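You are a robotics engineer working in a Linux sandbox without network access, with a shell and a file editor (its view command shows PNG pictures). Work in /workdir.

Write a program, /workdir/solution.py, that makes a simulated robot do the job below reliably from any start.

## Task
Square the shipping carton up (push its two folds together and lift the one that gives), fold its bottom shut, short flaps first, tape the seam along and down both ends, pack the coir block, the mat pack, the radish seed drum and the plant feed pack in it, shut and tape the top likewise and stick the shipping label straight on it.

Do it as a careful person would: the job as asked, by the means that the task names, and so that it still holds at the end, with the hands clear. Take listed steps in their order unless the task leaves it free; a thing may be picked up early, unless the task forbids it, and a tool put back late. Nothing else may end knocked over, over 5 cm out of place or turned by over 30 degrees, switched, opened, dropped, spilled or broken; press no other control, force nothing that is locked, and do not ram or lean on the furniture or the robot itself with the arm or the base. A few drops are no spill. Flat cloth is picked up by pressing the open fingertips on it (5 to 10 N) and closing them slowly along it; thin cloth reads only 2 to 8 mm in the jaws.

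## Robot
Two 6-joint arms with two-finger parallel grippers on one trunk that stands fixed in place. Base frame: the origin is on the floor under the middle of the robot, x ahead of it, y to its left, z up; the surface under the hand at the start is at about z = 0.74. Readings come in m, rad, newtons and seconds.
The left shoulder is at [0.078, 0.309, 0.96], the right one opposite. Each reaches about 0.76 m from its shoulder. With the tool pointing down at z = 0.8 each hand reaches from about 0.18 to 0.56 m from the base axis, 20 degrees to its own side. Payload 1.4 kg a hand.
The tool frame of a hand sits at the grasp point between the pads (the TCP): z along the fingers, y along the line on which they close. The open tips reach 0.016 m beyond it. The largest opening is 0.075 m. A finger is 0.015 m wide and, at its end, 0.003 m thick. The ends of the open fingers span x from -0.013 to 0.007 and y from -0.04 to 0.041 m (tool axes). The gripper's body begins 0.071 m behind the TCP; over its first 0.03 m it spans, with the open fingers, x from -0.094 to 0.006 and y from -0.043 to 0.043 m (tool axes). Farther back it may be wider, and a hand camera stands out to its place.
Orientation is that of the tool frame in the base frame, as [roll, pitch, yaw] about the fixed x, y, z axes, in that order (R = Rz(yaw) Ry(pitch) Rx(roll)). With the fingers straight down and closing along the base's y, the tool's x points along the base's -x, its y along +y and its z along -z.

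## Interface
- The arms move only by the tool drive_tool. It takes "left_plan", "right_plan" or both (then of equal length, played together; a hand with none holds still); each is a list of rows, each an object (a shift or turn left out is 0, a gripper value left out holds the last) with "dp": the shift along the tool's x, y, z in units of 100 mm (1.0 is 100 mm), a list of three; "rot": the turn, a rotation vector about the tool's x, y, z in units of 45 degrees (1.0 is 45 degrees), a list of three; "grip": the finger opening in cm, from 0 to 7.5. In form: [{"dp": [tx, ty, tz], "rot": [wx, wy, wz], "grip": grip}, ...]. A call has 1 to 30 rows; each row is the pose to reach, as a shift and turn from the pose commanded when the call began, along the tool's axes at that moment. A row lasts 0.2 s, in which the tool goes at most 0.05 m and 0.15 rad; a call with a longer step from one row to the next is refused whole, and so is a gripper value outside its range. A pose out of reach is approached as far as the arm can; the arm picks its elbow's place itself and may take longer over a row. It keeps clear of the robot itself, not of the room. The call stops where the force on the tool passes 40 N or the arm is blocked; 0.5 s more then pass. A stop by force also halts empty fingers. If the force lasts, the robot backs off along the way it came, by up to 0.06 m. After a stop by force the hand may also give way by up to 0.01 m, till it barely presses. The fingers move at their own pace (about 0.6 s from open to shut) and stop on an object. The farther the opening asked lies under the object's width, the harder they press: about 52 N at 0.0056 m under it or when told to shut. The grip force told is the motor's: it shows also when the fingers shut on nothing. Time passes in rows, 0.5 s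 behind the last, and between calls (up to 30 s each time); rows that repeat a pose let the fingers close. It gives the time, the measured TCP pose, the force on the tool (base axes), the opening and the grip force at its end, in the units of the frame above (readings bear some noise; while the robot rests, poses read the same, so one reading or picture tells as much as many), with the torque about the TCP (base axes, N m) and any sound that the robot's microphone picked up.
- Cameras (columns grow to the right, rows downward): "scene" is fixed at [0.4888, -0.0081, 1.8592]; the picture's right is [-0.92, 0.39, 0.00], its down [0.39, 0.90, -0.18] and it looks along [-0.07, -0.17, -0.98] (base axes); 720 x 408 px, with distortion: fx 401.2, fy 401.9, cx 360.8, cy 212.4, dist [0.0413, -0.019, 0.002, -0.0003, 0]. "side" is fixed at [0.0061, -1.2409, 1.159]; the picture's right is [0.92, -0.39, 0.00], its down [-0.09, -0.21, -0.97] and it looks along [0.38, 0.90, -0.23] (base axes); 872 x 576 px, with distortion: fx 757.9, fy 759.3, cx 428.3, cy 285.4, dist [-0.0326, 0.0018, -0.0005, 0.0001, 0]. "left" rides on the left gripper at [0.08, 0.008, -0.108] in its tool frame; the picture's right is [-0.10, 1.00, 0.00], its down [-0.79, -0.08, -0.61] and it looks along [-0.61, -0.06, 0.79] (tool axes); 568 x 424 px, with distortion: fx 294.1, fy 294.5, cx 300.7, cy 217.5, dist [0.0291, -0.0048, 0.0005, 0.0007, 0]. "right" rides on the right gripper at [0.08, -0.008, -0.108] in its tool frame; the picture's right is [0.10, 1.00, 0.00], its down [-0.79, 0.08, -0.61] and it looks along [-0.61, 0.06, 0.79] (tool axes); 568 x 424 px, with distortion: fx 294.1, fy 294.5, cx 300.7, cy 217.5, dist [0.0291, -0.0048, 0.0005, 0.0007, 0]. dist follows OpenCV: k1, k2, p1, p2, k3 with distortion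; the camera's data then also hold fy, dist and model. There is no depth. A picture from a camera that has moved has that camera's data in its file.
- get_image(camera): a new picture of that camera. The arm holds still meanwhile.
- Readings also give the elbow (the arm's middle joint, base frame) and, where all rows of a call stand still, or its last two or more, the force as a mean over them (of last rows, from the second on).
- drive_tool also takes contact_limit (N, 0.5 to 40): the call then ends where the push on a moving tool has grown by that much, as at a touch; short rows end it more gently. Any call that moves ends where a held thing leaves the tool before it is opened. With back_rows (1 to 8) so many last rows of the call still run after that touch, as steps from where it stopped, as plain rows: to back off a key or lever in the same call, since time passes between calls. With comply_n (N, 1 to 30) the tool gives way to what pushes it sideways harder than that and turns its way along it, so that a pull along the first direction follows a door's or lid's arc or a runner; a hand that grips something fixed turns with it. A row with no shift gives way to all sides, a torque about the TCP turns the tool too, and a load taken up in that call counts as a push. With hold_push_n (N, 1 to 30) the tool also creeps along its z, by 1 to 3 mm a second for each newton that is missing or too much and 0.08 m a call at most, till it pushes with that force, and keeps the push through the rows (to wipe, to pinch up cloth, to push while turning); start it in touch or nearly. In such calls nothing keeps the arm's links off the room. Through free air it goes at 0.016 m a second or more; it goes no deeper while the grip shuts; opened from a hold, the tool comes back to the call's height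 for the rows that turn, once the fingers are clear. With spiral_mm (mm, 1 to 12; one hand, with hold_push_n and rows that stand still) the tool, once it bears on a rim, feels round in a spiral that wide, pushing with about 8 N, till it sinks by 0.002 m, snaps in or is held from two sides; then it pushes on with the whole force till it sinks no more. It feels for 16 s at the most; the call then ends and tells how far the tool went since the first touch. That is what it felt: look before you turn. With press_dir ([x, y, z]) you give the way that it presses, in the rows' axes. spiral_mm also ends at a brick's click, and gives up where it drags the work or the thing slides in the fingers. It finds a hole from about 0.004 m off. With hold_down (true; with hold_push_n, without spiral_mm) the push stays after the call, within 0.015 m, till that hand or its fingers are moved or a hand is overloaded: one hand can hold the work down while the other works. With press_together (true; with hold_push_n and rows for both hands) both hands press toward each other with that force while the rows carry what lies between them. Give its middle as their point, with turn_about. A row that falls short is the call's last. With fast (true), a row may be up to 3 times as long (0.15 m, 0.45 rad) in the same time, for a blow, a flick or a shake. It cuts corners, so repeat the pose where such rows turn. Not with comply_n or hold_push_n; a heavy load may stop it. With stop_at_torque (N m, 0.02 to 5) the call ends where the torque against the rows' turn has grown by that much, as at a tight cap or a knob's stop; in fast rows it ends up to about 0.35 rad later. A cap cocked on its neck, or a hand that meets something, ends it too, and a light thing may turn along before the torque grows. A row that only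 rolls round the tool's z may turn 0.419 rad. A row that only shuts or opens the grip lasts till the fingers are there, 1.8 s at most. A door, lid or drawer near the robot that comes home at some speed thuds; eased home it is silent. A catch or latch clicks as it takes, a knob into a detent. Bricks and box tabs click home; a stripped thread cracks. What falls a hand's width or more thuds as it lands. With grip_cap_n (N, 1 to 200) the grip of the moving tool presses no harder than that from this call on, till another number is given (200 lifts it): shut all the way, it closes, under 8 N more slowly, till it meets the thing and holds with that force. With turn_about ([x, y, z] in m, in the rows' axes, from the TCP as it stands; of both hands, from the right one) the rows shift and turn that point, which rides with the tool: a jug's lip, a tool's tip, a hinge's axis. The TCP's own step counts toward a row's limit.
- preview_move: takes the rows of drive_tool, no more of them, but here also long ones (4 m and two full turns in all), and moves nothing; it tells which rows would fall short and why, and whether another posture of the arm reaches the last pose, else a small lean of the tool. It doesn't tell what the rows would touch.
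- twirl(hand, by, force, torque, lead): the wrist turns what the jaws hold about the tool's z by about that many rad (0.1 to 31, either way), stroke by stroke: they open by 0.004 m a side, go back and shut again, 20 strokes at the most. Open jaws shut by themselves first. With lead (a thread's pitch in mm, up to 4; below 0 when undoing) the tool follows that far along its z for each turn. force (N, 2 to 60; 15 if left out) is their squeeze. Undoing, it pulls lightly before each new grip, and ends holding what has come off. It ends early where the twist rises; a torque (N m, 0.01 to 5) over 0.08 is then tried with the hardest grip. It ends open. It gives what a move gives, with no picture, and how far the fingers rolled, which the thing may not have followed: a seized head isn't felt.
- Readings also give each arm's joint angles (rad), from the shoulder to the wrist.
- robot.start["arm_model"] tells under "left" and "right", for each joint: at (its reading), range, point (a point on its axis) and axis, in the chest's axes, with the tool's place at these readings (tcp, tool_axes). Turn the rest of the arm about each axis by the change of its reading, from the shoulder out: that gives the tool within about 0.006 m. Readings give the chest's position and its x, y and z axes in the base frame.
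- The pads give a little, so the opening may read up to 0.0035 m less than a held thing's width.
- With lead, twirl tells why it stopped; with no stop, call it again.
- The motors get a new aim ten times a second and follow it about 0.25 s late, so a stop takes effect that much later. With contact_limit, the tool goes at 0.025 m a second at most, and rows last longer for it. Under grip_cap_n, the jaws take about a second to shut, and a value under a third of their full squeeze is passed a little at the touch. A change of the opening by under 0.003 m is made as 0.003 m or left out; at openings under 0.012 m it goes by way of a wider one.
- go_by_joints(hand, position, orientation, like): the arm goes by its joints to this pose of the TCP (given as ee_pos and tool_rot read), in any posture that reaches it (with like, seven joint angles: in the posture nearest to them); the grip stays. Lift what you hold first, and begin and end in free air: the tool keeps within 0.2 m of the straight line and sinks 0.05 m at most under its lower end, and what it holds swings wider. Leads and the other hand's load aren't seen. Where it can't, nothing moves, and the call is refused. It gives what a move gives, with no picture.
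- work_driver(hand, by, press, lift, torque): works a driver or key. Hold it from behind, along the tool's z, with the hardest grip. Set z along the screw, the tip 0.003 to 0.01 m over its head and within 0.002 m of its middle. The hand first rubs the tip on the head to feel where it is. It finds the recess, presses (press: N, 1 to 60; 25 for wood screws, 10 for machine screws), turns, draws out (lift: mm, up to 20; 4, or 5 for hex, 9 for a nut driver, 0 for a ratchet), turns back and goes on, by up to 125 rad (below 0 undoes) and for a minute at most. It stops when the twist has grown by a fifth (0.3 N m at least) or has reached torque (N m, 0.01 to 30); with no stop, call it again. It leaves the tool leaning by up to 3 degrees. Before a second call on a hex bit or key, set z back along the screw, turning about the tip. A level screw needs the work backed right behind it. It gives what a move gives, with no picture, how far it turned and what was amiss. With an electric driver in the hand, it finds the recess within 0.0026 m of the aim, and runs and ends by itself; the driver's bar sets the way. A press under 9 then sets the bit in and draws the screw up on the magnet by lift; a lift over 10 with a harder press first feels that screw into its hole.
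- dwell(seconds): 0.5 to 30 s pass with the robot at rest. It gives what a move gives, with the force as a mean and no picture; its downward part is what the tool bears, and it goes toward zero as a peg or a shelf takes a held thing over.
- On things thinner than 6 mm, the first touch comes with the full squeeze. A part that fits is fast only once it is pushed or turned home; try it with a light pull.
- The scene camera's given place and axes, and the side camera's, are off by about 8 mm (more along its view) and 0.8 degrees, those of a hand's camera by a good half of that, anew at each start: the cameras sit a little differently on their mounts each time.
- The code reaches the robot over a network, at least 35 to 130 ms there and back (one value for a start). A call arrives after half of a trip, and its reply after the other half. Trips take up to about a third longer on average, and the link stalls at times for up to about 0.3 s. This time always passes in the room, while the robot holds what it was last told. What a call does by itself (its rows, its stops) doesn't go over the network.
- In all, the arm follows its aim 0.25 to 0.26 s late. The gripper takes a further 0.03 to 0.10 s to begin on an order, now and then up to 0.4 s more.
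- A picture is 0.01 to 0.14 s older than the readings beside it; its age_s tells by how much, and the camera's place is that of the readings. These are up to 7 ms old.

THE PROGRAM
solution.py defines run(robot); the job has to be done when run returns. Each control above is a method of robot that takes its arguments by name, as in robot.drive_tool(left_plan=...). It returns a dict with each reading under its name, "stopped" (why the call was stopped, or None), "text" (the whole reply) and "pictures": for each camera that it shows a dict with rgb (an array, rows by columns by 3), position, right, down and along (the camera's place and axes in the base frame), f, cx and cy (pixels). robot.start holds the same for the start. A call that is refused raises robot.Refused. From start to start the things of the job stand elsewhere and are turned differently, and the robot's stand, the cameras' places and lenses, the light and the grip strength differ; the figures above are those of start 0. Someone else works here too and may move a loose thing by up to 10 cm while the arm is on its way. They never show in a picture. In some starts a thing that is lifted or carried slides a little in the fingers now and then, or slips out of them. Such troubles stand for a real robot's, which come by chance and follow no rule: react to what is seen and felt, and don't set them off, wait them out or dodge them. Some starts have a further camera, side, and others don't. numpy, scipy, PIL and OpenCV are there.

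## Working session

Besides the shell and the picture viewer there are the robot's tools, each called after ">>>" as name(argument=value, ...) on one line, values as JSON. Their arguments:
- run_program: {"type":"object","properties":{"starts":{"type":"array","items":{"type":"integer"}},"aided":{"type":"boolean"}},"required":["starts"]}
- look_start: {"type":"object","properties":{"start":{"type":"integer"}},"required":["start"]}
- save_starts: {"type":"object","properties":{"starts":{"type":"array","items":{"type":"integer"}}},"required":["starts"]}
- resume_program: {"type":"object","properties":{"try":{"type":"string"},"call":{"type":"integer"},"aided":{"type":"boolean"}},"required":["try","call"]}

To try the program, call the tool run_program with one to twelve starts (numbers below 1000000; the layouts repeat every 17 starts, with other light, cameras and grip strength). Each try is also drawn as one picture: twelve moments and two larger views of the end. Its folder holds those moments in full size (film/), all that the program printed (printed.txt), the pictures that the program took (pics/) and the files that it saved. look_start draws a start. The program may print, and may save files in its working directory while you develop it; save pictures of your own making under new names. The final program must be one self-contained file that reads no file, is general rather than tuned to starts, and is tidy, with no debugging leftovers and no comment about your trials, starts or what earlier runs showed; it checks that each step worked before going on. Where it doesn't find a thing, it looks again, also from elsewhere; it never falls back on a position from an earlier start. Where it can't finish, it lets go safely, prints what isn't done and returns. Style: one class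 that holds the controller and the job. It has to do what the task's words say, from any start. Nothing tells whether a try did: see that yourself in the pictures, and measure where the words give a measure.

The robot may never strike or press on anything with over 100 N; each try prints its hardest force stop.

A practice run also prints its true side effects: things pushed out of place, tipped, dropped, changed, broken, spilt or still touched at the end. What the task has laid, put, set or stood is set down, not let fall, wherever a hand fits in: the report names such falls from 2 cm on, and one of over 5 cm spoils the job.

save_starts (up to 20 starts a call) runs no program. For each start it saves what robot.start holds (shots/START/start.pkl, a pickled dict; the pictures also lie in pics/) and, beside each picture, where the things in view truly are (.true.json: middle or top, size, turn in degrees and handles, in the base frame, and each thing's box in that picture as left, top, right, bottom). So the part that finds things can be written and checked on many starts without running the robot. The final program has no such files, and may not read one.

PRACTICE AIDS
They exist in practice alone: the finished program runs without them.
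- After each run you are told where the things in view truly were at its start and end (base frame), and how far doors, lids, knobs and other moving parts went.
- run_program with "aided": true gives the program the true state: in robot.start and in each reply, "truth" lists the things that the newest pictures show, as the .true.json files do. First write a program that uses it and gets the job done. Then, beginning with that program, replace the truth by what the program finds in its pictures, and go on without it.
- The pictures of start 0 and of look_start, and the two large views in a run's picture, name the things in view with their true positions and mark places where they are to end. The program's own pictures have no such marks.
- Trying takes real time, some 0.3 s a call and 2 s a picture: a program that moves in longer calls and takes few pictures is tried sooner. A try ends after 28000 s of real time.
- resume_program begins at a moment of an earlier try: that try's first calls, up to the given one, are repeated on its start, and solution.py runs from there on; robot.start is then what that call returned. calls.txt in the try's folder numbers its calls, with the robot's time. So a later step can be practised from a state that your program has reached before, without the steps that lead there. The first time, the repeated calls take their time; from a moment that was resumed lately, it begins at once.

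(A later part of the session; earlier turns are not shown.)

```bash
cd /workdir && cat src/00_geometry.py src/10_shapes.py
```

```text
"""Squares, tapes, packs and labels a shipping carton with two soft arms.

Lengths are in metres, forces in newtons, joint angles in radians and all other angles in degrees.
"""
from collections import namedtuple
from contextlib import suppress
from itertools import product
from types import SimpleNamespace as Record

import cv2
import numpy as np
from scipy.ndimage import gaussian_filter1d, minimum_filter1d
from scipy.spatial.transform import Rotation

# ---------------------------------------------------------------- geometry

DEG = np.pi / 180
X, Y, Z = EYE = np.eye(3)
ZERO = np.zeros(3)
DOWN = np.diag([-1.0, 1.0, -1.0])
Box = namedtuple("Box", "centre half axes")
Way = namedtuple("Way", "p R grip push", defaults=(None, ZERO))


class Trouble(Exception):
    """A step cannot be done or did not work."""


def vec(*values):
    return np.array(values, float)


def norm(v):
    return np.linalg.norm(v, axis=-1)


def unit(v):
    return np.asarray(v, float) / np.maximum(norm(v), 1e-12)[..., None]


def sin(angle):
    return np.sin(np.asarray(angle) * DEG)


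def cos(angle):
    return np.cos(np.asarray(angle) * DEG)


def wrap(angle, period=360):
    return (angle + period / 2) % period - period / 2


def heading(v):
    return np.arctan2(v[..., 1], v[..., 0]) / DEG


def rot(axis, angle):
    """Rotation matrices about a unit axis, one for each angle."""
    c, s = cos(angle)[..., None, None], sin(angle)[..., None, None]
    x, y, z = axis
    return c * EYE + s * np.array([[0, -z, y], [z, 0, -x], [-y, x, 0]]) + (1 - c) * np.outer(axis, axis)


def spin(rotvec):
    return cv2.Rodrigues(np.asarray(rotvec, float))[0]


def unspin(R):
    return Rotation.from_matrix(R).as_rotvec()


def apply(R, v):
    return (R @ np.asarray(v, float)[..., None])[..., 0]


def grid(*axes):
    """All combinations of the given values, as one flat array for each axis."""
    return [a.ravel() for a in np.meshgrid(*axes, indexing="ij")]


def placed(boxes, origin, R):
    return [Box(origin + R @ b.centre, b.half, R @ b.axes) for b in boxes]


def box_distance(points, box):
    d = np.abs((points - box.centre) @ box.axes) - box.half
    return norm(np.maximum(d, 0)) + np.minimum(d.max(-1), 0)


def ball_gap(a, b):
    """Least gap between two sets of balls, each given as rows of x, y, z, radius."""
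    square = (a[..., :, None, :3] ** 2).sum(-1) + (b[..., None, :, :3] ** 2).sum(-1)
    square = square - 2 * a[..., :3] @ np.swapaxes(b[..., :3], -1, -2)
    return (np.sqrt(np.maximum(square, 0)) - a[..., :, None, 3] - b[..., None, :, 3]).min((-1, -2))


# ---------------------------------------------------------------- the arms

SIDE = {"left": 1, "right": -1}
OTHER = {"left": "right", "right": "left"}
Q_LOW = vec(-2.583, -1.535, 0.035, -1.535, 0.035, -2.059)
Q_HIGH = vec(3.019, 2.059, 3.054, 1.535, 3.106, 2.059)
STIFFNESS = vec(80, 80, 80, 10, 10, 10)
FRICTION_LAG = vec(0.48, 1.48, 1.05, 1.3, 1.0, 0.87) * DEG
UPPER_ARM, FOREARM, WRIST, HAND = 0.264, vec(-0.06, 0, 0.245), 0.074, vec(0.044, 0, 0.166)
TIP, TIP_RADIUS = vec(-0.002, 0, 0.011), 0.005
ROBOT_BODY = [Box(vec(0.045, 0, 0.848), vec(0.12, 0.42, 0.02), EYE),
              Box(vec(-0.02, 0, 1.1), vec(0.05, 0.05, 0.6), EYE),
              Box(vec(0.065, 0.3, 0.93), vec(0.05, 0.05, 0.065), EYE),
              Box(vec(0.065, -0.3, 0.93), vec(0.05, 0.05, 0.065), EYE)]


def leaning(way, tilt, roll):
    """Tool axes with the fingers tilted from straight down toward a heading; roll is the heading of the gripper's back."""
    return rot(Z, way) @ rot(Y, -np.asarray(tilt)) @ rot(Z, roll - way) @ DOWN


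def by_tip(point, R, grip=None, push=ZERO):
    return Way(point - R @ TIP, R, grip, push)


def arm_foot(hand):
    return vec(0.06, 0.3 * SIDE[hand], 0.96)


def links(q, hand):
    """Origin and axes of upper arm, forearm, wrist and tool."""
    a, side = np.moveaxis(np.asarray(q), -1, 0) / DEG, SIDE[hand]
    turret = rot(Z, -side * a[0])
    upper = turret @ rot(Y, a[1])
    fore = upper @ rot(Y, a[2])
    wrist = fore @ rot(Y, a[3])
    tool = wrist @ rot(X, side * (90 - a[4])) @ rot(Z, -side * a[5])
    shoulder = arm_foot(hand) + 0.02 * turret[..., 0]
    elbow = shoulder + UPPER_ARM * upper[..., 2]
    knuckle = elbow + fore @ FOREARM
    return [(shoulder, upper), (elbow, fore), (knuckle, wrist), (knuckle + WRIST * wrist[..., 2] + tool @ HAND, tool)]


def forward(q, hand):
    return links(q, hand)[-1]


def inverse(p, R, hand):
    """Joint angles for tool poses, and the room left to the nearest limit (below 0: out of reach)."""
    side = SIDE[hand]
    w = p - R @ HAND - arm_foot(hand)
    azimuth = np.arctan2(w[..., 1], w[..., 0])
    local = rot(Z, -azimuth / DEG) @ R
    sway = np.arcsin(np.clip(-local[..., 1, 2], -1, 1))
    pitch = (np.arctan2(local[..., 0, 2], local[..., 2, 2]) + 0.5) % (2 * np.pi) - 0.5
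    rest = rot(X, -sway / DEG) @ rot(Y, -pitch / DEG) @ local
    out = np.hypot(w[..., 0], w[..., 1]) - 0.02 - WRIST * np.sin(pitch)
    up = w[..., 2] - WRIST * np.cos(pitch)
    span, fore = np.hypot(out, up), norm(FOREARM)
    bend = np.arccos(np.clip((span ** 2 - UPPER_ARM ** 2 - fore ** 2) / (2 * UPPER_ARM * fore), -1, 1))
    shoulder = np.arctan2(out, up) - np.arctan2(fore * np.sin(bend), UPPER_ARM + fore * np.cos(bend))
    elbow = bend + np.arctan2(-FOREARM[0], FOREARM[2])
    q = np.stack([-side * azimuth, shoulder, elbow, pitch - shoulder - elbow, np.pi / 2 - side * sway,
                  -side * np.arctan2(rest[..., 1, 0], rest[..., 0, 0])], -1)
    return q, np.minimum(np.minimum(q - Q_LOW, Q_HIGH - q).min(-1), 10 * (UPPER_ARM + fore - span))


def joint_torques(q, hand, point, force):
    """What the joints must give for a force at a point that is given in the tool's axes."""
    (shoulder, upper), (elbow, _), (knuckle, wrist), (p, tool) = links(q, hand)
    side, across, hub = SIDE[hand], upper[:, 1], knuckle + WRIST * wrist[:, 2]
    axes = np.array([-side * Z, across, across, across, -side * wrist[:, 0], -side * tool[:, 2]])
    pivots = np.array([arm_foot(hand), shoulder, elbow, knuckle, hub, hub])
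    return np.cross(axes, p + tool @ point - pivots) @ force


def reading_shift(q, hand, error):
    """The part of the readings' error that is a plain shift; it fades as the arm stretches."""
    out = error[6] * np.cos(q[..., 0]) - SIDE[hand] * error[7] * np.sin(q[..., 0])
    kept = np.clip(0.028 * (q[..., 2] - 0.38 - 7 * out + error[12]) / (np.abs(out) + 1e-6), 0, 1)
    return error[6:9] * (1 - (1 - kept[..., None]) * (X + Y))


def true_forward(q, hand, error):
    """Tool pose of an arm whose readings are off by error: joint zeros (6), shift (3), turn (3) and its fading."""
    p, R = forward(q + error[:6], hand)
    tilt, foot = spin(error[9:12]), arm_foot(hand)
    return foot + reading_shift(q, hand, error) + (p - foot) @ tilt.T, tilt @ R


def true_inverse(p, R, hand, error):
    tilt, foot, shift = spin(error[9:12]), arm_foot(hand), error[6:9]
    for _ in range(6):
        q, room = inverse(foot + (p - foot - shift) @ tilt, tilt.T @ R, hand)
        q, before = q - error[:6], shift
        shift = reading_shift(q, hand, error)
        if np.abs(shift - before).max() < 2e-4:
            break
    return q, np.minimum(room, np.minimum(q - Q_LOW, Q_HIGH - q).min(-1))


def link_balls(hand, grip):
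    """Balls that fill the four links, each in its own axes; the fingers come last."""
    line, gap = np.linspace, grip / 2
    tool = [line((-0.044, 0, -0.172, 0.032), (-0.044, 0, -0.112, 0.032), 3),
            line((0.01, 0, -0.128, 0.007), (0.06, 0, -0.128, 0.007), 3), [(0.09, 0.008 * SIDE[hand], -0.124, 0.016)]]
    tool += [line((-0.08, y, -0.085, 0.016), (-0.008, y, -0.085, 0.016), 4) for y in (-0.028, 0.028)]
    for s in (-1, 1):
        tool += [line((-0.005, s * (gap + 0.011), -0.06, 0.013), (-0.08, s * (gap + 0.011), -0.06, 0.013), 3),
                 line((-0.002, s * (gap + 0.007), -0.035, 0.009), (-0.053, s * (gap + 0.007), -0.037, 0.009), 3)]
    for s in (-1, 1):
        tool += [[(0.001, s * (gap + 0.004), -0.012, 0.006), (-0.029, s * (gap + 0.004), -0.012, 0.006),
                  (-0.002, s * (gap + 0.002), 0.011, 0.005)]]
    return [line((0, 0, 0.09, 0.042), (0, 0, 0.264, 0.046), 5),
            line((-0.06, 0, 0.02, 0.036), (-0.06, 0, 0.2, 0.032), 6),
            vec((0, -0.012, 0, 0.036), (0, 0.012, 0, 0.036), (-0.045, 0, 0.035, 0.026), (-0.068, 0, WRIST, 0.036)),
            np.vstack(tool)]


FINGER_BALLS = 6


# ---------------------------------------------------------------- the things

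LENGTH, WIDTH, HEIGHT, CARD, FLAP = 0.21, 0.15, 0.101, 0.0035, 0.0765
WALLS = ("front", "right", "back", "left")
GOODS = {"coir block": vec(0.085, 0.052, 0.032), "mat pack": vec(0.095, 0.05, 0.028),
         "radish seed drum": vec(0.05, 0.05, 0.044), "plant feed pack": vec(0.04, 0.04, 0.042)}
ROLL, ROLLER, ROLLER_RADIUS = vec(0.125, 0.026, 0), vec(0.234, -0.034, 0), 0.012
GUN_BALLS = np.vstack([np.linspace((-0.05, 0, 0, 0.018), (0.06, 0, 0, 0.018), 4), (0.19, -0.01, 0, 0.029), (0.222, -0.028, 0, 0.028),
                       [(*ROLL + 0.03 * rot(Z, angle)[:, 0], 0.029) for angle in range(0, 360, 45)]])
PLAIN_GRASP, WORKING_GRASP = Way(0.015 * X, DOWN), Way(0.035 * X, leaning(0, 10, 180))
TABLE, LABEL, FEEDER = vec(0.7, 1.2), vec(0.114, 0.076), vec(0.118, 0.12, 0.075)
WORK_SPOT, WORK_YAW = vec(0.43, 0), -20


def carton_plates(carton):
    """Walls and flaps in the carton's axes: x along the seam, y from bottom to top, z from front to back.

    Each plate has its x along the crease, its y toward the top and its z outward.
    """
    lean = WIDTH * vec(cos(carton.angle), 0, sin(carton.angle))
    corners = np.array([ZERO, LENGTH * X, LENGTH * X + lean, lean]) - (LENGTH * X + lean) / 2
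    plates = {}
    for k, wall in enumerate(WALLS):
        a, b = corners[k], corners[(k + 1) % 4]
        axes = np.column_stack([unit(a - b), Y, np.cross(unit(a - b), Y)])
        middle, half = (a + b) / 2 + CARD / 2 * axes[:, 2], vec(norm(a - b) / 2, HEIGHT / 2 - 0.004 * (k % 2), CARD / 2)
        plates[wall] = Box(middle, half, axes)
        for end in (-1, 1):
            folded = axes @ rot(X, -end * carton.flaps.get((wall, end), 0))
            plates[wall, end] = Box(middle + end * (half[1] * Y + FLAP / 2 * folded[:, 1]),
                                    vec(half[0] - 0.003, FLAP / 2, CARD / 2), folded)
    return plates


def tape_track(at):
    """The roller's way up the far wall, along the seam and down the near wall, measured from the lid's middle.

    Gives the roller's axis, the way ahead, the way into the card and the lean of the gun's handle.
    """
    end, radius = 0.0985, 0.022
    bend = radius * np.pi / 2
    R = rot(Y, np.interp(at, (-end - bend, -end, end, end + bend), (90, 0, 0, -90)))
    point = radius * R[:, 2] - np.clip(at, -end, end) * X - (0.008 + max(abs(at) - end - bend, 0)) * Z
    return point, -R[:, 0], -R[:, 2], np.interp(at, (-0.02, end + 0.02), (-5, 45))


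def solid(thing):
    """Boxes that fill a thing. A carton has its origin in its middle, the gun in its handle, the rest on the table."""
    if thing.kind == "carton":
        boxes = carton_plates(thing).values()
        if thing.angle < 5:
            boxes = [Box(ZERO, vec((LENGTH + WIDTH) / 2, HEIGHT / 2 + FLAP, 0.006), EYE)]
    elif thing.kind == "gun":
        boxes = [Box(ZERO, vec(0.061, 0.011, 0.017), EYE), Box(ROLL, vec(0.05, 0.05, 0.029), EYE),
                 Box(vec(0.2, -0.02, 0), vec(0.048, 0.018, 0.029), rot(Z, -25))]
    elif thing.kind == "leaflet":
        boxes = [Box(vec(0.095, 0, 0.132), vec(0.163, 0.21, 0.004), rot(Y, -55)),
                 Box(vec(0.12, 0, 0.04), vec(0.075, 0.21, 0.04), EYE)]
    elif thing.kind == "feeder":
        boxes = [Box(0.0375 * Z, vec(0.06, 0.06, 0.0375), EYE), Box(vec(-0.07, 0, 0.075), vec(0.014, 0.038, 0.001), EYE)]
    else:
        boxes = [Box(GOODS[thing.kind][2] / 2 * Z, GOODS[thing.kind] / 2, EYE)]
    return placed(boxes, thing.p, thing.R)


def changed(thing, **changes):
    return Record(**{**vars(thing), **changes})


def cheapest(plan, choices):
    """The cheapest of the plans that can be made for the choices."""
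    plans, fault = [], None
    for choice in choices:
        try:
            plans.append(plan(choice))
        except Trouble as trouble:
            fault = trouble
    if not plans:
        raise fault
    return min(plans, key=lambda made: made.cost)
```

```bash
cd /workdir && cat src/20_vision.py src/25_looks.py
```

```text
# ---------------------------------------------------------------- pictures

def project(view, points):
    """Pixels of points; those behind the camera or far outside its field land outside the picture."""
    local = (points - view.p) @ view.R
    x, y = np.moveaxis(np.clip(local[..., :2] / np.maximum(local[..., 2:], 1e-3), -1.6, 1.6), -1, 0)
    (k1, k2, p1, p2, k3), r2 = view.dist, x * x + y * y
    near = np.minimum(r2, 2.0)
    gain = 1 + near * (k1 + near * (k2 + near * k3))
    bent = np.stack([x * gain + 2 * p1 * x * y + p2 * (r2 + 2 * x * x),
                     y * gain + 2 * p2 * x * y + p1 * (r2 + 2 * y * y)], -1)
    return bent * np.diag(view.K)[:2] + view.K[:2, 2]


def rays(view, pixels):
    flat = cv2.undistortPoints(np.asarray(pixels, float).reshape(-1, 1, 2), view.K, view.dist).reshape(-1, 2)
    return np.c_[flat, np.ones(len(flat))] @ view.R.T


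def on_level(view, pixels, z):
    along = rays(view, pixels)
    return view.p + along * ((z - view.p[2]) / np.minimum(along[:, 2:], -0.02))


def sample(image, pixels):
    """Values of an image at any array of pixels; zero outside it."""
    flat = np.asarray(pixels, np.float32).reshape(-1, 2)
    rows = np.pad(flat, ((0, 256 - len(flat) % 256), (0, 0))).reshape(-1, 256, 2)
    values = cv2.remap(image, rows, None, cv2.INTER_LINEAR).reshape((-1,) + image.shape[2:])
    return values[:len(flat)].reshape(np.shape(pixels)[:-1] + image.shape[2:])


def gripper_outline(grip):
    """Corners of the convex parts of a gripper that its own camera sees, in the tool's axes."""
    parts = [vec(*product((0.008, -0.06), (-0.05, 0.05), (-0.069, -0.125)))]
    for s in (-1, 1):
        a, b, c = s * grip / 2, s * (grip / 2 + 0.003), s * (grip / 2 + 0.027)
        parts.append(vec((0.006, a, 0.017), (0.006, b, 0.017), (-0.012, a, 0.017),
                         *product((0.008, -0.094), (a, c), (-0.062, -0.072))))
    return parts


def tints(rgb):
    """Log brightness, redness and blueness."""
    red, green, blue = np.moveaxis(np.log(rgb.astype(np.float32) + 8), -1, 0)
    return np.stack([red, red - green, blue - green], -1)


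def corners(box):
    return box.centre + (vec(*product((-1, 1), repeat=3)) * box.half) @ box.axes.T


def behind(eye, points, boxes, shrink=0.0004):
    """Which points the boxes hide from an eye."""
    hidden = np.zeros(points.shape[:-1], bool)
    for box in boxes:
        start, along = (eye - box.centre) @ box.axes, (points - eye) @ box.axes + 1e-9
        a, b = (shrink - box.half - start) / along, (box.half - shrink - start) / along
        hidden |= np.minimum(a, b).max(-1) < np.minimum(np.maximum(a, b).min(-1), 1)
    return hidden


def outline(view, boxes, spacing=0.008):
    """Points on the silhouette of boxes: the box, the place in it (from -1 to 1) and the outward way in the picture."""
    which, local, along, outward = [], [], [], []
    for k, box in enumerate(boxes):
        eye = (view.p - box.centre) @ box.axes / box.half
        for axis, s, t in product(range(3), (-1, 1), (-1, 1)):
            a, b, count = s * EYE[axis - 1], t * EYE[axis - 2], int(2 * box.half[axis] / spacing)
            if (eye @ a > 1) != (eye @ b > 1):
                local += [a + b + EYE[axis] * ((2 * n + 1) / count - 1) for n in range(count)]
                which, along = which + [k] * count, along + [box.axes[:, axis]] * count
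                outward += [box.axes @ (a + b)] * count
    which, local = np.array(which), np.array(local)
    points = spots(boxes, which, local)
    away = unit(np.cross(points - view.p, along))
    away *= np.sign((away * outward).sum(1))[:, None]
    pixels = project(view, points)
    normal = unit(project(view, points + 1e-4 * np.array(along)) - pixels)[:, ::-1] * (1, -1)
    normal *= np.sign((normal * (project(view, points + 1e-4 * away) - pixels)).sum(1))[:, None]
    free = ~behind(view.p, 2 * (points + 0.0008 * away) - view.p, boxes)
    return which[free], local[free], normal[free]


def spots(boxes, which, local):
    centre, half, axes = (np.array(part)[which] for part in zip(*boxes))
    return centre + apply(axes, local * half)


def find_steps(view, image, pixels, normal, reach):
    """How far along each normal the image falls most steeply, and by how much."""
    width = 1 + reach / 12
    offsets = np.arange(-int(reach + 3 * width), int(reach + 3 * width) + 0.1, 0.5)
    line = pixels[:, None] + offsets[:, None] * normal[:, None]
    fall = -gaussian_filter1d(sample(image, line), 2 * width, order=1) * 5 * width
    valid = minimum_filter1d(sample(view.open, line), int(8 * width))
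    best = np.clip((fall * valid * np.exp(-0.5 * (offsets / reach) ** 2)).argmax(1), 1, len(offsets) - 2)
    a, b, c = (fall[np.arange(len(best)), best + k] for k in (-1, 0, 1))
    peak = valid[np.arange(len(best)), best] * (np.abs(offsets[best]) <= reach)
    return offsets[best] + np.clip((a - c) / np.minimum(a - 2 * b + c, -1e-6) / 4, -1, 1), b * peak


def improve(misses, x, spread, scale, trust=1.0):
    """One robust least-squares step on x, whose parts are known to lie within about spread of zero."""
    miss = misses(x)
    slope = np.column_stack([(misses(x + 1e-3 * step) - miss) / 1e-3 for step in np.diag(spread)])
    step = np.zeros(len(x))
    for _ in range(4):
        weighted = slope.T * trust / (scale ** 2 + (miss + slope @ step) ** 2)
        step = -np.linalg.solve(weighted @ slope + np.eye(len(x)), weighted @ miss + x / spread)
    return x + step * spread


# A pixel has a colour if all its terms are positive; light, red and blue are its tints relative to the table's.
COLOURS = {"table": lambda light, red, blue: (light + 0.7, 0.22 - light, 0.14 - abs(red), 0.16 - abs(blue - 0.03)),
           "white": lambda light, red, blue: (light - 0.15, 0.22 - abs(red - 0.1), 0.25 - abs(blue - 0.05)),
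           "dark": lambda light, red, blue: (-0.3 - light, 0.35 - abs(red - 0.15), blue + 0.1),
           "card": lambda light, red, blue: (red - blue - 0.28, red - 0.1, light + 1.6),
           "brown": lambda light, red, blue: (-0.05 - light, red - blue - 0.25, red - 0.1),
           "red": lambda light, red, blue: (red - 0.4, blue - 0.05, red - blue - 0.15),
           "yellow": lambda light, red, blue: (light + 0.6, red - blue - 0.35, -0.15 - blue - 1.3 * red, red + 0.1),
           "green": lambda light, red, blue: (-light, -0.09 - red, 0.1 - blue),
           "orange": lambda light, red, blue: (light + 0.8, red - 0.2, red - blue - 0.5)}


def rim(length, width, *heights, at=0.0):
    steps = np.linspace(-0.5, 0.5, 7)
    return vec(*[(at + a * length, b * width, z) for a, b, z in product(steps, steps, heights) if max(abs(a), abs(b)) == 0.5])


def circle(radius, z, middle=ZERO):
    return middle + radius * rot(Z, np.arange(0, 360, 15))[..., 0] + z * Z


def on_easel(length, width):
    return rim(length, width, 0.004) @ rot(Y, -55).T + vec(0.095, 0, 0.132)


# For each kind of thing, the colours that points on it show; a minus means any other colour.
LOOKS = {
    "table": [("table", np.vstack([rim(*TABLE * part - 0.01, 0) for part in (0.6, 0.9, 1)])),
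              ("-table", np.vstack([rim(*TABLE + more, 0) for more in (0.01, 0.06)]))],
    "leaflet": [("white", np.vstack([on_easel(0.28, 0.38), on_easel(0.318, 0.412)])), ("-white", on_easel(0.345, 0.44))],
    "carton": [("card", np.vstack([rim(0.2, 0.14, 0), rim(0.33, 0.23, 0), rim(0.357, 0.25, 0)])),
               ("-card", np.vstack([rim(0.372, 0.264, 0), rim(0.39, 0.28, 0)]))],
    "feeder": [("white", rim(0.102, 0.071, 0.075, at=-0.03)), ("-white", rim(0.114, 0.083, 0.075, at=-0.03)),
               ("dark", rim(0.112, 0.114, 0.075)[7:]), ("white", rim(0.03, 0.04, 0.075, at=-0.015))],
    "gun": [("green", rim(0.112, 0.016, 0.012, -0.012)), ("green", circle(0.028, 0.029, ROLL)), ("orange", circle(0.042, 0.025, ROLL))],
    "coir block": [("brown", rim(0.081, 0.048, 0.004, 0.031)), ("white", rim(0.054, 0.033, 0.032))],
    "mat pack": [("white", rim(0.09, 0.038, 0.028)), ("white green", rim(0.091, 0.046, 0.003, 0.028)),
                 ("table green card", rim(0.108, 0.064, 0.028))],
    "radish seed drum": [("red", np.vstack([circle(0.012, 0.044), circle(0.023, 0.044)])), ("-red", circle(0.03, 0.04))],
    "plant feed pack": [("yellow", rim(0.033, 0.033, 0.042)), ("yellow orange", rim(0.037, 0.037, 0.003, 0.041)),
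                        ("-yellow", rim(0.048, 0.048, 0.042))]}


def relative_tints(view, z):
    """A picture's tints less those of the table nearby, which cancels the light and the camera's cast."""
    image = tints(cv2.GaussianBlur(view.rgb, (3, 3), 0.6))
    small = image[4::8, 4::8]
    row, column = np.indices(small.shape[:2]) * 8 + 4
    ground = on_level(view, np.c_[column.ravel(), row.ravel()], z).reshape(small.shape)
    likely = view.open[4::8, 4::8] * np.exp(-norm((ground[..., :2] - (0.55, 0)) / (0.35, 0.6)) ** 4) * (small[..., 0] > 4)
    weight = likely * np.exp(-norm((small - (4.95, -0.09, -0.09)) / (0.5, 0.13, 0.13)) ** 2) + 1e-12
    for blur in (200, 200, 8, 5):
        level = np.average(small, (0, 1), weight[..., None] + 0 * small)
        local = cv2.GaussianBlur(weight[..., None] * (small - level), (0, 0), blur)
        level = level + local / (cv2.GaussianBlur(weight, (0, 0), blur)[..., None] + 0.003)
        weight = likely ** 0.3 * np.exp(-norm((small - level) / (0.25, 0.06, 0.06)) ** 2) + 1e-12
    return image - cv2.resize(level.astype(np.float32), image.shape[1::-1])


def without(view, boxes):
    """The view with the pixels of boxes left out."""
    mask = view.open.copy()
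    for box in boxes:
        points = box.centre + (np.column_stack(grid(*[np.linspace(-1, 1, 7)] * 3)) * (box.half + 0.004)) @ box.axes.T
        points = points[unit(points - view.p) @ view.R[:, 2] > 0.4]
        if len(points):
            cv2.fillConvexPoly(mask, cv2.convexHull(project(view, points).astype(np.int32)), 0)
    return changed(view, open=mask, maps={})


def colour_map(view, colour):
    """For each pixel, how surely it has one of the named colours."""
    if colour not in view.maps:
        inside = np.max([np.min(COLOURS[name](*cv2.split(view.tints)), 0) for name in colour.strip("-").split()], 0)
        view.maps[colour] = np.clip(0.5 + (-5 if "-" in colour else 5) * inside, 0, 1) * view.open
    return view.maps[colour]


def likeness(views, looks, poses):
    """How well the pictures show a thing at each pose (x, y, z, yaw), and which share of it they show at all."""
    R, scores, shares = np.swapaxes(rot(Z, poses[:, 3]), 1, 2), [], []
    for colour, points in looks:
        pixels = [project(view, poses[:, None, :3] + points @ R) for view in views]
        seen = sum(sample(view.open, at) for view, at in zip(views, pixels))
        hits = sum(sample(colour_map(view, colour), at) for view, at in zip(views, pixels))
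        scores.append(((hits + 0.4 * np.maximum(1 - seen, 0)) / np.maximum(seen, 1)).mean(1))
        shares.append(np.minimum(seen, 1).mean(1))
    return np.exp(np.log(np.array(scores) + 0.02).mean(0)), np.mean(shares, 0)


def search(views, looks, z, allowed, yaws=range(0, 360, 15)):
    """The pose at which the pictures look most like a thing, among the places that are allowed."""
    random, (colour, points) = np.random.default_rng(3), looks[0]
    size = max(norm(part[:, :2]).max() for _, part in looks)
    x, y = grid(np.arange(0, 1.2, 0.005), np.arange(-0.9, 0.9, 0.005))
    seeds = np.c_[x, y, 0 * x + z + points[0, 2]]
    seeds = seeds[sum(sample(colour_map(view, colour), project(view, seeds)) for view in views) > 0.5]
    if not len(seeds):
        return Record(score=0, seen=0)
    yaw = random.choice(yaws, 40000)
    poses = np.c_[random.choice(seeds, 40000) - apply(rot(Z, yaw), random.choice(points, 40000)), yaw]
    poses[:, 2] = z
    poses = poses[allowed(poses[:, :3])][:5000]
    if len(poses) < 8:
        return Record(score=0, seen=0)
    for step, kept in zip(np.geomspace(0.004 + size / 15, 0.0004, 9), (24, 12, 8, 4, 4, 4, 4, 4, 1)):
        score, seen = likeness(views, looks, poses)
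        order = np.argsort(-score * allowed(poses[:, :3]))
        best = poses[order[:kept]]
        poses = np.vstack([best, random.choice(best, 60 * kept) + random.normal(0, step, (60 * kept, 4)) * (1, 1, 0, 1 / size / DEG)])
    return Record(p=best[0, :3], R=rot(Z, best[0, 3]), score=score[order[0]], seen=seen[order[0]])
```

```bash
cd /workdir && cat src/30_control.py src/40_look.py
```

```text
# ---------------------------------------------------------------- the robot and its job

class Packer:
    """The controller of both arms, and the job."""

    def __init__(self, robot):
        self.robot = robot
        self.reading = robot.start
        self.arms = {}
        for hand in SIDE:
            self.arms[hand] = Record(
                q=self.joints(hand), command=self.read_pose(hand), in_step=True, lag=FRICTION_LAG.copy(),
                slack=np.zeros(6), bias=np.zeros(6), error=np.zeros(13), grip=robot.start[hand + "_finger_gap"],
                push=ZERO, contact=TIP, weight=0.0, weight_at=ZERO, held=np.zeros((0, 4)))
        self.table_z = 0.74
        self.things = {}
        self.mounts = {camera: np.zeros(6) for camera in ("left", "right", "scene")}
        self.lenses = {}
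        self.first_views = [self.view(camera, robot.start["pictures"][camera]) for camera in self.mounts]

    # ------------------------------------------------------------ readings

    def read_pose(self, hand):
        R = Rotation.from_euler("xyz", self.reading[hand + "_tool_rot"]).as_matrix()
        return np.array(self.reading[hand + "_ee_pos"], float), R

    def joints(self, hand):
        return inverse(*self.read_pose(hand), hand)[0]

    def pose(self, hand):
        """Where the tool is."""
        return Way(*true_forward(self.joints(hand), hand, self.arms[hand].error))

    def aim(self, hand):
        """Where the tool was last told to be."""
        arm = self.arms[hand]
        return Way(*true_forward(arm.q, hand, arm.error), arm.grip, arm.push)

    def gap(self, hand):
        return self.reading[hand + "_finger_gap"]

    # ------------------------------------------------------------ motion

    def spring_offset(self, hand, q, push):
        """How far the soft joints must be driven past q to bear the load and give the push."""
        arm = self.arms[hand]
        torque = joint_torques(q, hand, arm.weight_at, arm.weight * Z) if arm.weight else 0
        return (torque + (joint_torques(q, hand, arm.contact, push) if np.any(push) else 0)) / STIFFNESS

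    def move(self, speed=0.12, joints=False, hold=0, **ways):
        """Moves one or both hands through their ways, in straight lines or by the joints."""
        ways = {hand: way if isinstance(way, list) else [way] for hand, way in ways.items()}
        legs = max(map(len, ways.values()))
        for hand, given in ways.items():
            ways[hand] = [self.aim(hand)]
            for way in given + given[-1:] * (legs - len(given)):
                ways[hand].append(way if way.grip is not None else way._replace(grip=ways[hand][-1].grip))

        def state(hand, at):
            leg, error = min(int(at), legs - 1), self.arms[hand].error
            (a, b), part = ways[hand][leg:leg + 2], at - leg
            if joints:
                q, room = true_inverse(b.p, b.R, hand, error)
                first = true_inverse(a.p, a.R, hand, error)[0] if leg else self.arms[hand].q
                q = first + part * (q - first)
            else:
                q, room = true_inverse(a.p + part * (b.p - a.p), a.R @ spin(part * unspin(a.R.T @ b.R)), hand, error)
            if room < -0.03:
                raise Trouble(f"the {hand} hand cannot reach that far")
            return q, a.grip + part * (b.grip - a.grip), a.push + part * (b.push - a.push)

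        marks, spans = np.linspace(0, legs, 4 * legs + 1), 0.01
        for hand in ways:
            q = np.array([q + self.spring_offset(hand, q, push) / 2 for q, _, push in (state(hand, m) for m in marks)])
            p, R = forward(q, hand)
            turns = np.maximum(norm(unspin(np.swapaxes(R[:-1], 1, 2) @ R[1:])), np.abs(np.diff(q, axis=0)).max(1) / 1.5)
            spans = np.maximum(spans, np.maximum(norm(np.diff(p, axis=0)) / speed, turns / min(0.62, 0.2 + 3 * speed)))
        times = np.r_[0, np.cumsum(spans)]
        pace = np.r_[0.6, np.ones(max(0, int(np.ceil(times[-1] / 0.2 - 1.6)))), 0.7, 0.3, np.zeros(hold)]
        steps = np.interp(np.cumsum(pace) / pace.sum() * times[-1], times, marks)
        self.play({hand: [state(hand, at) for at in steps] for hand in ways})

    def play(self, states, **options):
        """Drives through rows of (joint angles, grip, push), leading each joint by its friction."""
        paths = {hand: [] for hand in states}
        for row in zip(*states.values()):
            ends, cuts = {}, 1
            for hand, (q, grip, push) in zip(states, row):
                arm = self.arms[hand]
                arm.slack = np.clip(arm.slack + np.clip((q - arm.q) / (0.15 * DEG), -1.2, 1.2), -1, 1)
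                arm.bias = arm.bias * np.exp(-np.abs(q - arm.q).max() / 0.3)
                lead = q + arm.slack * arm.lag + arm.bias + self.spring_offset(hand, q, push)
                p, R = forward(np.clip(lead, Q_LOW + vec(0, 0, 0.3, 0, 0, 0) + 0.01, Q_HIGH - 0.01), hand)
                p0, R0 = (paths[hand] or [arm.command])[-1][:2]
                turn = unspin(R0.T @ R)
                ends[hand] = p0, R0, p - p0, turn, None if grip == arm.grip and not options else grip
                cuts = max(cuts, int(max(norm(p - p0) / 0.049, norm(turn) / 0.146)) + 1)
                arm.q, arm.grip, arm.push = q, grip, push
            for hand, (p, R, shift, turn, grip) in ends.items():
                paths[hand] += [(p + shift * k / cuts, R @ spin(turn * k / cuts), grip) for k in range(1, cuts + 1)]
        count = max(map(len, paths.values()))
        for chunk in np.array_split(np.arange(count), -(-count // 30)):
            self.send({hand: [path[k] for k in chunk] for hand, path in paths.items()}, options)

    def send(self, paths, options):
        plans = {}
        for hand, path in paths.items():
            p0, R0 = self.arms[hand].command
            plans[hand + "_plan"] = [
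                {"dp": (R0.T @ (p - p0) * 10).tolist(), "rot": (unspin(R0.T @ R) / (45 * DEG)).tolist(),
                 **({} if grip is None else {"grip": float(np.clip(100 * grip, 0, 7.5))})} for p, R, grip in path]
        self.reading = self.robot.drive_tool(**plans, **options)
        fault = self.reading["stopped"] or next((key for key in self.reading if "out of reach" in key), None)
        for hand, path in paths.items():
            arm = self.arms[hand]
            arm.command = path[-1][:2]
            if fault:
                arm.command, arm.q, arm.in_step = self.read_pose(hand), self.joints(hand), "measured one" in fault
                arm.slack, arm.bias, arm.push = np.zeros(6), np.zeros(6), ZERO
        if fault:
            raise Trouble(f"a move was cut short: {fault}")

    def resync(self, hand):
        """After a stop, makes the robot's commanded pose a known one again. Needs free air."""
        arm = self.arms[hand]
        p, R = forward(arm.q, hand)
        try:
            self.reading = self.robot.go_by_joints(hand=hand, position=p.tolist(), like=np.insert(arm.q, 2, 0).tolist(),
                                                   orientation=Rotation.from_matrix(R).as_euler("xyz").tolist())
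        except self.robot.Refused:
            return
        arm.command, arm.in_step = (p, R), not self.reading["stopped"]

    def settle(self, *hands):
        """Takes out what the joints of free hands still lag behind."""
        for hand in hands:
            arm = self.arms[hand]
            miss = arm.q - self.joints(hand)
            way = np.sign(miss) * (np.abs(miss) > 0.12 * DEG)
            arm.bias = arm.bias + miss * (way * arm.slack > 0.9)
            arm.slack = np.where(way != 0, way, arm.slack)
        self.play({hand: [(self.arms[hand].q, self.arms[hand].grip, self.arms[hand].push)] * 2 for hand in hands})

    def shift(self, hand, by, speed=0.12, push=ZERO, grip=None):
        aim = self.aim(hand)
        self.move(speed, **{hand: Way(aim.p + by, aim.R, grip, push)})

    def set_grip(self, hand, opening, force=200):
        """Opens or shuts the fingers; whether they then hold something is for the caller to check."""
        arm = self.arms[hand]
        with suppress(Trouble):
            self.play({hand: [(arm.q, opening, arm.push)]}, grip_cap_n=force)

    # ------------------------------------------------------------ planning

    def balls(self, hand, q=None, grip=None):
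        """Balls that fill an arm and what it holds; those of the fingers and of the held thing come last."""
        arm = self.arms[hand]
        local = link_balls(hand, self.gap(hand) if grip is None else grip)
        local[-1] = np.vstack([local[-1], arm.held])
        parts = []
        q = inverse(*true_forward(arm.q if q is None else q, hand, arm.error), hand)[0]
        for (origin, R), part in zip(links(q, hand), local):
            centres = origin[..., None, :] + part[:, :3] @ np.swapaxes(R, -1, -2)
            parts.append(np.concatenate([centres, np.broadcast_to(part[:, 3:], centres[..., :1].shape)], -1))
        return np.concatenate(parts, -2)

    def clearance(self, hand, balls, touch=(), ignore=(), extra=()):
        """Gap to the surroundings. The fingers and what they hold may meet the things named in touch."""
        centres, radii = balls[..., :3], balls[..., 3]
        blunt = balls.shape[-2] - FINGER_BALLS - len(self.arms[hand].held)
        gaps = [(centres[..., 2] - radii - self.table_z)[..., :blunt if "table" in touch else None].min(-1) + 0.005]
        gaps += [(box_distance(centres[..., 5:, :], box) - radii[..., 5:]).min(-1) - 0.005 for box in ROBOT_BODY]
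        solids = [(box, name in touch) for name, thing in self.things.items() if name not in ignore
                  for box in solid(thing)] + [(box, True) for box in extra]
        for box, touched in solids:
            some = slice(5, blunt if touched else None)
            gaps.append((box_distance(centres[..., some, :], box) - radii[..., some]).min(-1))
        if "arm" not in ignore:
            gaps.append(ball_gap(balls, self.balls(OTHER[hand])) - 0.01)
        return np.min(gaps, 0)

    def rate(self, hand, p, R, grip=0.0, cost=0.0, touch=(), ignore=(), extra=None, ample=0.03, spare=0.3):
        """Costs of candidate runs of tool poses (candidates by steps); extra holds further boxes for each step."""
        p, R = np.broadcast_to(p, R.shape[:-1]), R
        q, room = true_inverse(p, R, hand, self.arms[hand].error)
        room = room.min(1) - (np.abs(np.diff(q, axis=1)).max((1, 2), initial=0) > 1.5)
        cost = cost + 4 * np.maximum(1 - room / spare, 0) ** 2
        keep = np.flatnonzero(room > 0.03)
        if not len(keep):
            raise Trouble(f"no pose of the {hand} hand reaches there")
        keep = keep[np.argsort(cost[keep])[:600]]
        balls = self.balls(hand, q[keep], grip)
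        if extra is None:
            gap = self.clearance(hand, balls, touch, ignore).min(1)
        else:
            gap = np.min([self.clearance(hand, balls[:, k], touch, ignore, more) for k, more in enumerate(extra)], 0)
        cost = cost[keep] + 6 * np.maximum(1 - gap / ample, 0) ** 2
        return [Record(index=keep[k], cost=cost[k], gap=gap[k], room=room[keep[k]], balls=balls[k],
                       ways=[Way(*pose) for pose in zip(p[keep[k]], R[keep[k]])]) for k in np.argsort(cost)[:60]]

    @staticmethod
    def pair(left, right):
        """The best two of the rated runs for both hands at once."""
        best = (np.inf,)
        for a, b in sorted(product(left, right), key=lambda two: two[0].cost + two[1].cost):
            if a.cost + b.cost >= best[0]:
                break
            gap = ball_gap(a.balls[:, 5:], b.balls[:, 5:]).min()
            best = min(best, (a.cost + b.cost + 8 * max(1 - gap / 0.05, 0) ** 2, gap, a, b), key=lambda x: x[0])
        return Record(cost=best[0], gap=best[1], left=best[2], right=best[3])

    def route(self, hand, goal, grip):
        """Joint angles on a clear way to the goal."""
        start = self.arms[hand].q
        ends = self.clearance(hand, self.balls(hand, np.array([start, goal]), grip))

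        def clear(a, b, want):
            q = np.linspace(a, b, 3 + int(np.abs(b - a).max(initial=0) / 0.1), axis=-2)
            need = np.minimum(*(gap - 0.004 + 0.04 * norm(q - end) for gap, end in zip(ends, (start, goal))))
            return (self.clearance(hand, self.balls(hand, q, grip)) > np.minimum(need, want)).all(-1)

        def length(a, b):
            return norm((a - b) * vec(1, 1, 1, 0.7, 0.7, 0.7))

        random = np.random.default_rng(0)
        for want, spread in ((0.03, 0.3), (0.025, 0.6), (0.01, 0.5)):
            if clear(start, goal, want):
                return [goal]
            vias = start + random.uniform(-0.2, 1.2, (400, 1)).clip(0, 1) * (goal - start)
            vias = np.clip(vias + spread * random.normal(vec(0, -0.7, 0, 0, 0, 0), 0.8, (400, 6)), Q_LOW + 0.1, Q_HIGH - 0.1)
            p = forward(vias, hand)[0]
            vias = vias[(vias[:, 2] > 0.6) & (p[:, 0] > 0.05) & (p[:, 0] < 0.7) & (np.abs(p[:, 1]) < 0.68) & (p[:, 2] < 1.35)
                        & (norm(inverse(*forward(vias, hand), hand)[0] - vias) < 0.01)]
            vias = vias[self.clearance(hand, self.balls(hand, vias, grip)) > want]
            vias = vias[np.argsort(length(start, vias) + length(vias, goal))][:100]
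            outs, ins = [], []
            for some in np.array_split(vias, 10) if len(vias) >= 10 else []:
                out, back = clear(start, some, want), clear(some, goal, want)
                if (out & back).any():
                    return [some[out & back][0], goal]
                outs, ins = outs + list(some[out]), ins + list(some[back])
            for a, b in sorted(product(outs, ins), key=lambda v: length(start, v[0]) + length(*v) + length(v[1], goal))[:80]:
                if clear(a, b, want):
                    return [a, b, goal]
        raise Trouble(f"no clear way for the {hand} hand")

    def travel(self, **goals):
        """Brings one hand, or one after the other, through free air to a pose."""
        for hand, goal in goals.items():
            arm = self.arms[hand]
            q, room = true_inverse(goal.p, goal.R, hand, arm.error)
            if room < 0:
                raise Trouble(f"the {hand} hand cannot reach that far")
            if not arm.in_step:
                self.resync(hand)
            route = self.route(hand, q, max(self.gap(hand), goal.grip or 0))
            ways = [Way(*true_forward(via, hand, arm.error)) for via in route[:-1]] + [goal]
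            self.move(0.21, joints=True, **{hand: ways})

    def stow(self, *hands, outward=75):
        """Folds arms away to their sides."""
        for hand in hands:
            q = vec(-outward * DEG, -0.35, 2.0, 0.9, np.pi / 2, 0)
            if np.abs(q - self.arms[hand].q).max() > 0.05:
                self.travel(**{hand: Way(*true_forward(q, hand, self.arms[hand].error))})

    # ------------------------------------------------------------ looking

    def look(self, camera):
        if camera in SIDE:
            self.reading = self.robot.dwell(seconds=0.5)
        return self.view(camera, self.robot.get_image(camera=camera)["pictures"][camera])

    def view(self, camera, picture):
        """A picture with its camera's data and a mask of the pixels that the robot does not hide."""
        view = Record(camera=camera, rgb=np.ascontiguousarray(picture["rgb"], np.uint8),
                      K=vec((picture["f"], 0, picture["cx"]), (0, picture.get("fy", picture["f"]), picture["cy"]), Z),
                      dist=np.array(picture.get("dist", np.zeros(5)), float), p=np.array(picture["position"], float),
                      R=spin(unspin(np.column_stack([picture["right"], picture["down"], picture["along"]]))))
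        view.given = view.p, view.R
        if camera in SIDE:
            if camera not in self.lenses:
                p, R = self.read_pose(camera)
                self.lenses[camera] = changed(view, rgb=view.rgb[..., 0] * 0, p=R.T @ (view.p - p), R=R.T @ view.R)
            R = view.R @ self.lenses[camera].R.T
            view.q = inverse(view.p - R @ self.lenses[camera].p, R, camera)[0]
        self.locate(view)
        hidden = np.zeros(view.rgb.shape[:2], np.uint8)
        if camera in SIDE:
            p, R = true_forward(view.q, camera, self.arms[camera].error)
            for part in gripper_outline(self.gap(camera)):
                cv2.fillConvexPoly(hidden, cv2.convexHull(project(view, p + part @ R.T).astype(np.int32)), 1)
            hidden = cv2.dilate(hidden, np.ones((15, 15) if self.mounts[camera].any() else (35, 35), np.uint8))
        for hand in set(SIDE) - {camera}:
            balls = self.balls(hand, self.joints(hand), self.gap(hand))
            for pixel, depth, radius in zip(project(view, balls[:, :3]), (balls[:, :3] - view.p) @ view.R[:, 2], balls[:, 3]):
                if depth > 0.06:
                    cv2.circle(hidden, pixel.astype(int).tolist(), int(view.K[0, 0] * (radius + 0.01) / depth), 1, -1)
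        view.open = np.pad(1 - hidden[3:-3, 3:-3], 3).astype(np.float32)
        view = without(view, ROBOT_BODY[:1])
        return changed(view, tints=relative_tints(view, self.table_z))

    def locate(self, view, error=None, mount=None):
        """Sets a view's camera where the calibration says that it is."""
        mount = self.mounts[view.camera] if mount is None else mount
        p, R = view.given
        if view.camera in SIDE:
            lens = self.lenses[view.camera]
            p, R = true_forward(view.q, view.camera, self.arms[view.camera].error if error is None else error)
            p, R = p + R @ lens.p, R @ lens.R
        view.p, view.R = p + R @ mount[:3], R @ spin(mount[3:])
        return view

    def survey_poses(self, hand, count):
        """Varied postures from which a hand's camera sees the flat carton; the first shows the most of it."""
        carton, lens, random = self.things["carton"], self.lenses[hand], np.random.default_rng(1)
        yaw, tilt, roll, distance, along, across = random.uniform((-180, 0, -180, 0.17, -0.1, -0.06),
                                                                  (180, 50, 180, 0.42, 0.1, 0.06), (6000, 6)).T
        sight = rot(Z, yaw) @ rot(Y, -tilt) @ DOWN @ rot(Z, roll)
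        R = sight @ rot(Y, 22)
        p = carton.p + np.c_[along, across] @ carton.R.T[:2] - distance[:, None] * sight[..., 2] - R @ lens.p
        q, room = true_inverse(p, R, hand, self.arms[hand].error)
        rim = vec(*[(a, b, 0) for a in (-0.18, 0.18) for b in (-0.1, 0, 0.1)],
                  *[(a, b, 0) for b in (-0.125, 0.125) for a in (-0.14, 0, 0.14)]) @ carton.R.T + carton.p
        column, row = np.moveaxis(project(lens, (rim - p[:, None]) @ R) - lens.K[:2, 2], -1, 0)
        seen = (np.abs(column + 15) < 250) & (row > -190) & (row < np.minimum(np.abs(column + 15) * 1.5 - 80, 90))
        keep = np.flatnonzero((room > 0.15) & (seen.reshape(-1, 4, 3).any(2).sum(1) >= 3))[:700]
        keep = keep[self.clearance(hand, self.balls(hand, q[keep], 0)) > 0.055]
        if len(keep) < count:
            raise Trouble("the carton cannot be looked at")
        chosen = [keep[np.argmax(seen[keep].sum(1) - tilt[keep] / 30 - np.abs(q[keep, 5]))]]
        apart = norm((q[:, None][keep] - q[keep]) * vec(2, 2, 2, 1.2, 1.2, 0.8))
        while len(chosen) < count:
            chosen.append(keep[apart[np.searchsorted(keep, chosen)].min(0).argmax()])
        tour = [chosen.pop(0)]
        while chosen:
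            chosen.sort(key=lambda k: np.abs(q[k] - q[tour[-1]]).max())
            tour.append(chosen.pop(0))
        return [Way(p[k], R[k], 0.0) for k in tour]

    def calibrate(self, views, loose=0.03):
        """Fits the errors of arms and cameras, the table's height and the flat carton's place to its outline."""
        carton, table_z = self.things["carton"], self.table_z
        plates = list(carton_plates(carton).values())
        arm_spread = np.r_[vec(1, 1, 1, 4, 2, 2) * DEG, [0.005] * 3, [0.6 * DEG] * 3, 0.08]
        usual = vec(0, 0.5, 1.8, 0.84, 1.57, 0)
        mount_spread = np.r_[[0.004] * 3, [0.4 * DEG] * 3]
        spread = np.r_[arm_spread, arm_spread, mount_spread, mount_spread, 2 * mount_spread, [loose] * 3, 3 * loose]

        def adopt(x):
            for hand, error in zip(SIDE, x[:26].reshape(2, 13).copy()):
                error[6:9] += forward(usual, hand)[0] - true_forward(usual, hand, error * (np.arange(13) // 3 != 2))[0]
                self.arms[hand].error = error
            self.mounts = dict(zip(self.mounts, x[26:44].reshape(3, 6)))
            self.table_z = table_z + x[46]
            self.things["carton"] = changed(carton, p=carton.p + x[44:47], R=spin(x[47] * Z) @ carton.R)
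            for view in views:
                self.locate(view)
            return self.things["carton"]

        def misses(x):
            now = adopt(x)
            return np.concatenate([((project(view, now.p + points @ now.R.T) - found) * normal).sum(1)
                                   for view, points, found, normal in matches])

        warmth = [np.clip(tints(view.rgb) @ np.float32((0, 1, -1)), -0.05, 0.65) for view in views]
        x = np.zeros(len(spread))
        for reach in (80, 60, 40, 25, 12, 6, 4, 3):
            now, matches = adopt(x), []
            boxes = placed(plates, now.p, now.R)
            for view, image in zip(views, warmth):
                which, local, normal = outline(view, boxes)
                pixels = project(view, spots(boxes, which, local))
                offset, fall = find_steps(view, image, pixels, normal, reach if view.camera in SIDE else min(reach, 10))
                good = fall > 0.2
                matches.append((view, spots(plates, which, local)[good], (pixels + offset[:, None] * normal)[good], normal[good]))
            x = improve(misses, x, spread, reach / 4, 0.15)
        self._dbg = matches, misses(x)
        return np.mean(np.abs(misses(x)) < 1.5)

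    def look_at(self, point, sight, distance, hands=SIDE):
        """A picture from a hand's camera that sees a point along about that line of sight."""
        random = np.random.default_rng(2)
        off = random.normal(0, 1, (3000, 3)) * random.uniform(0, 0.4, (3000, 1))
        line, far = unit(unit(sight) + off), random.uniform(0.85, 1.5, 3000)
        R = leaning(heading(line), np.arccos(-line[:, 2]) / DEG, random.uniform(0, 360, 3000)) @ rot(Y, 18)

        def plan(hand):
            p = point - (distance * far)[:, None] * line - R @ self.lenses[hand].p
            effort = np.abs(inverse(p, R, hand)[0] - self.arms[hand].q).max(1)
            return changed(self.rate(hand, p[:, None], R[:, None], 0.0, (norm(off) / 0.3) ** 2 + (3 * far - 3) ** 2 + 0.3 * effort,
                                     ignore=("arm",), ample=0.06)[0], hand=hand)

        best = cheapest(plan, hands)
        self.stow(OTHER[best.hand])
        self.travel(**{best.hand: best.ways[0]._replace(grip=0.0)})
        return self.look(best.hand)
```

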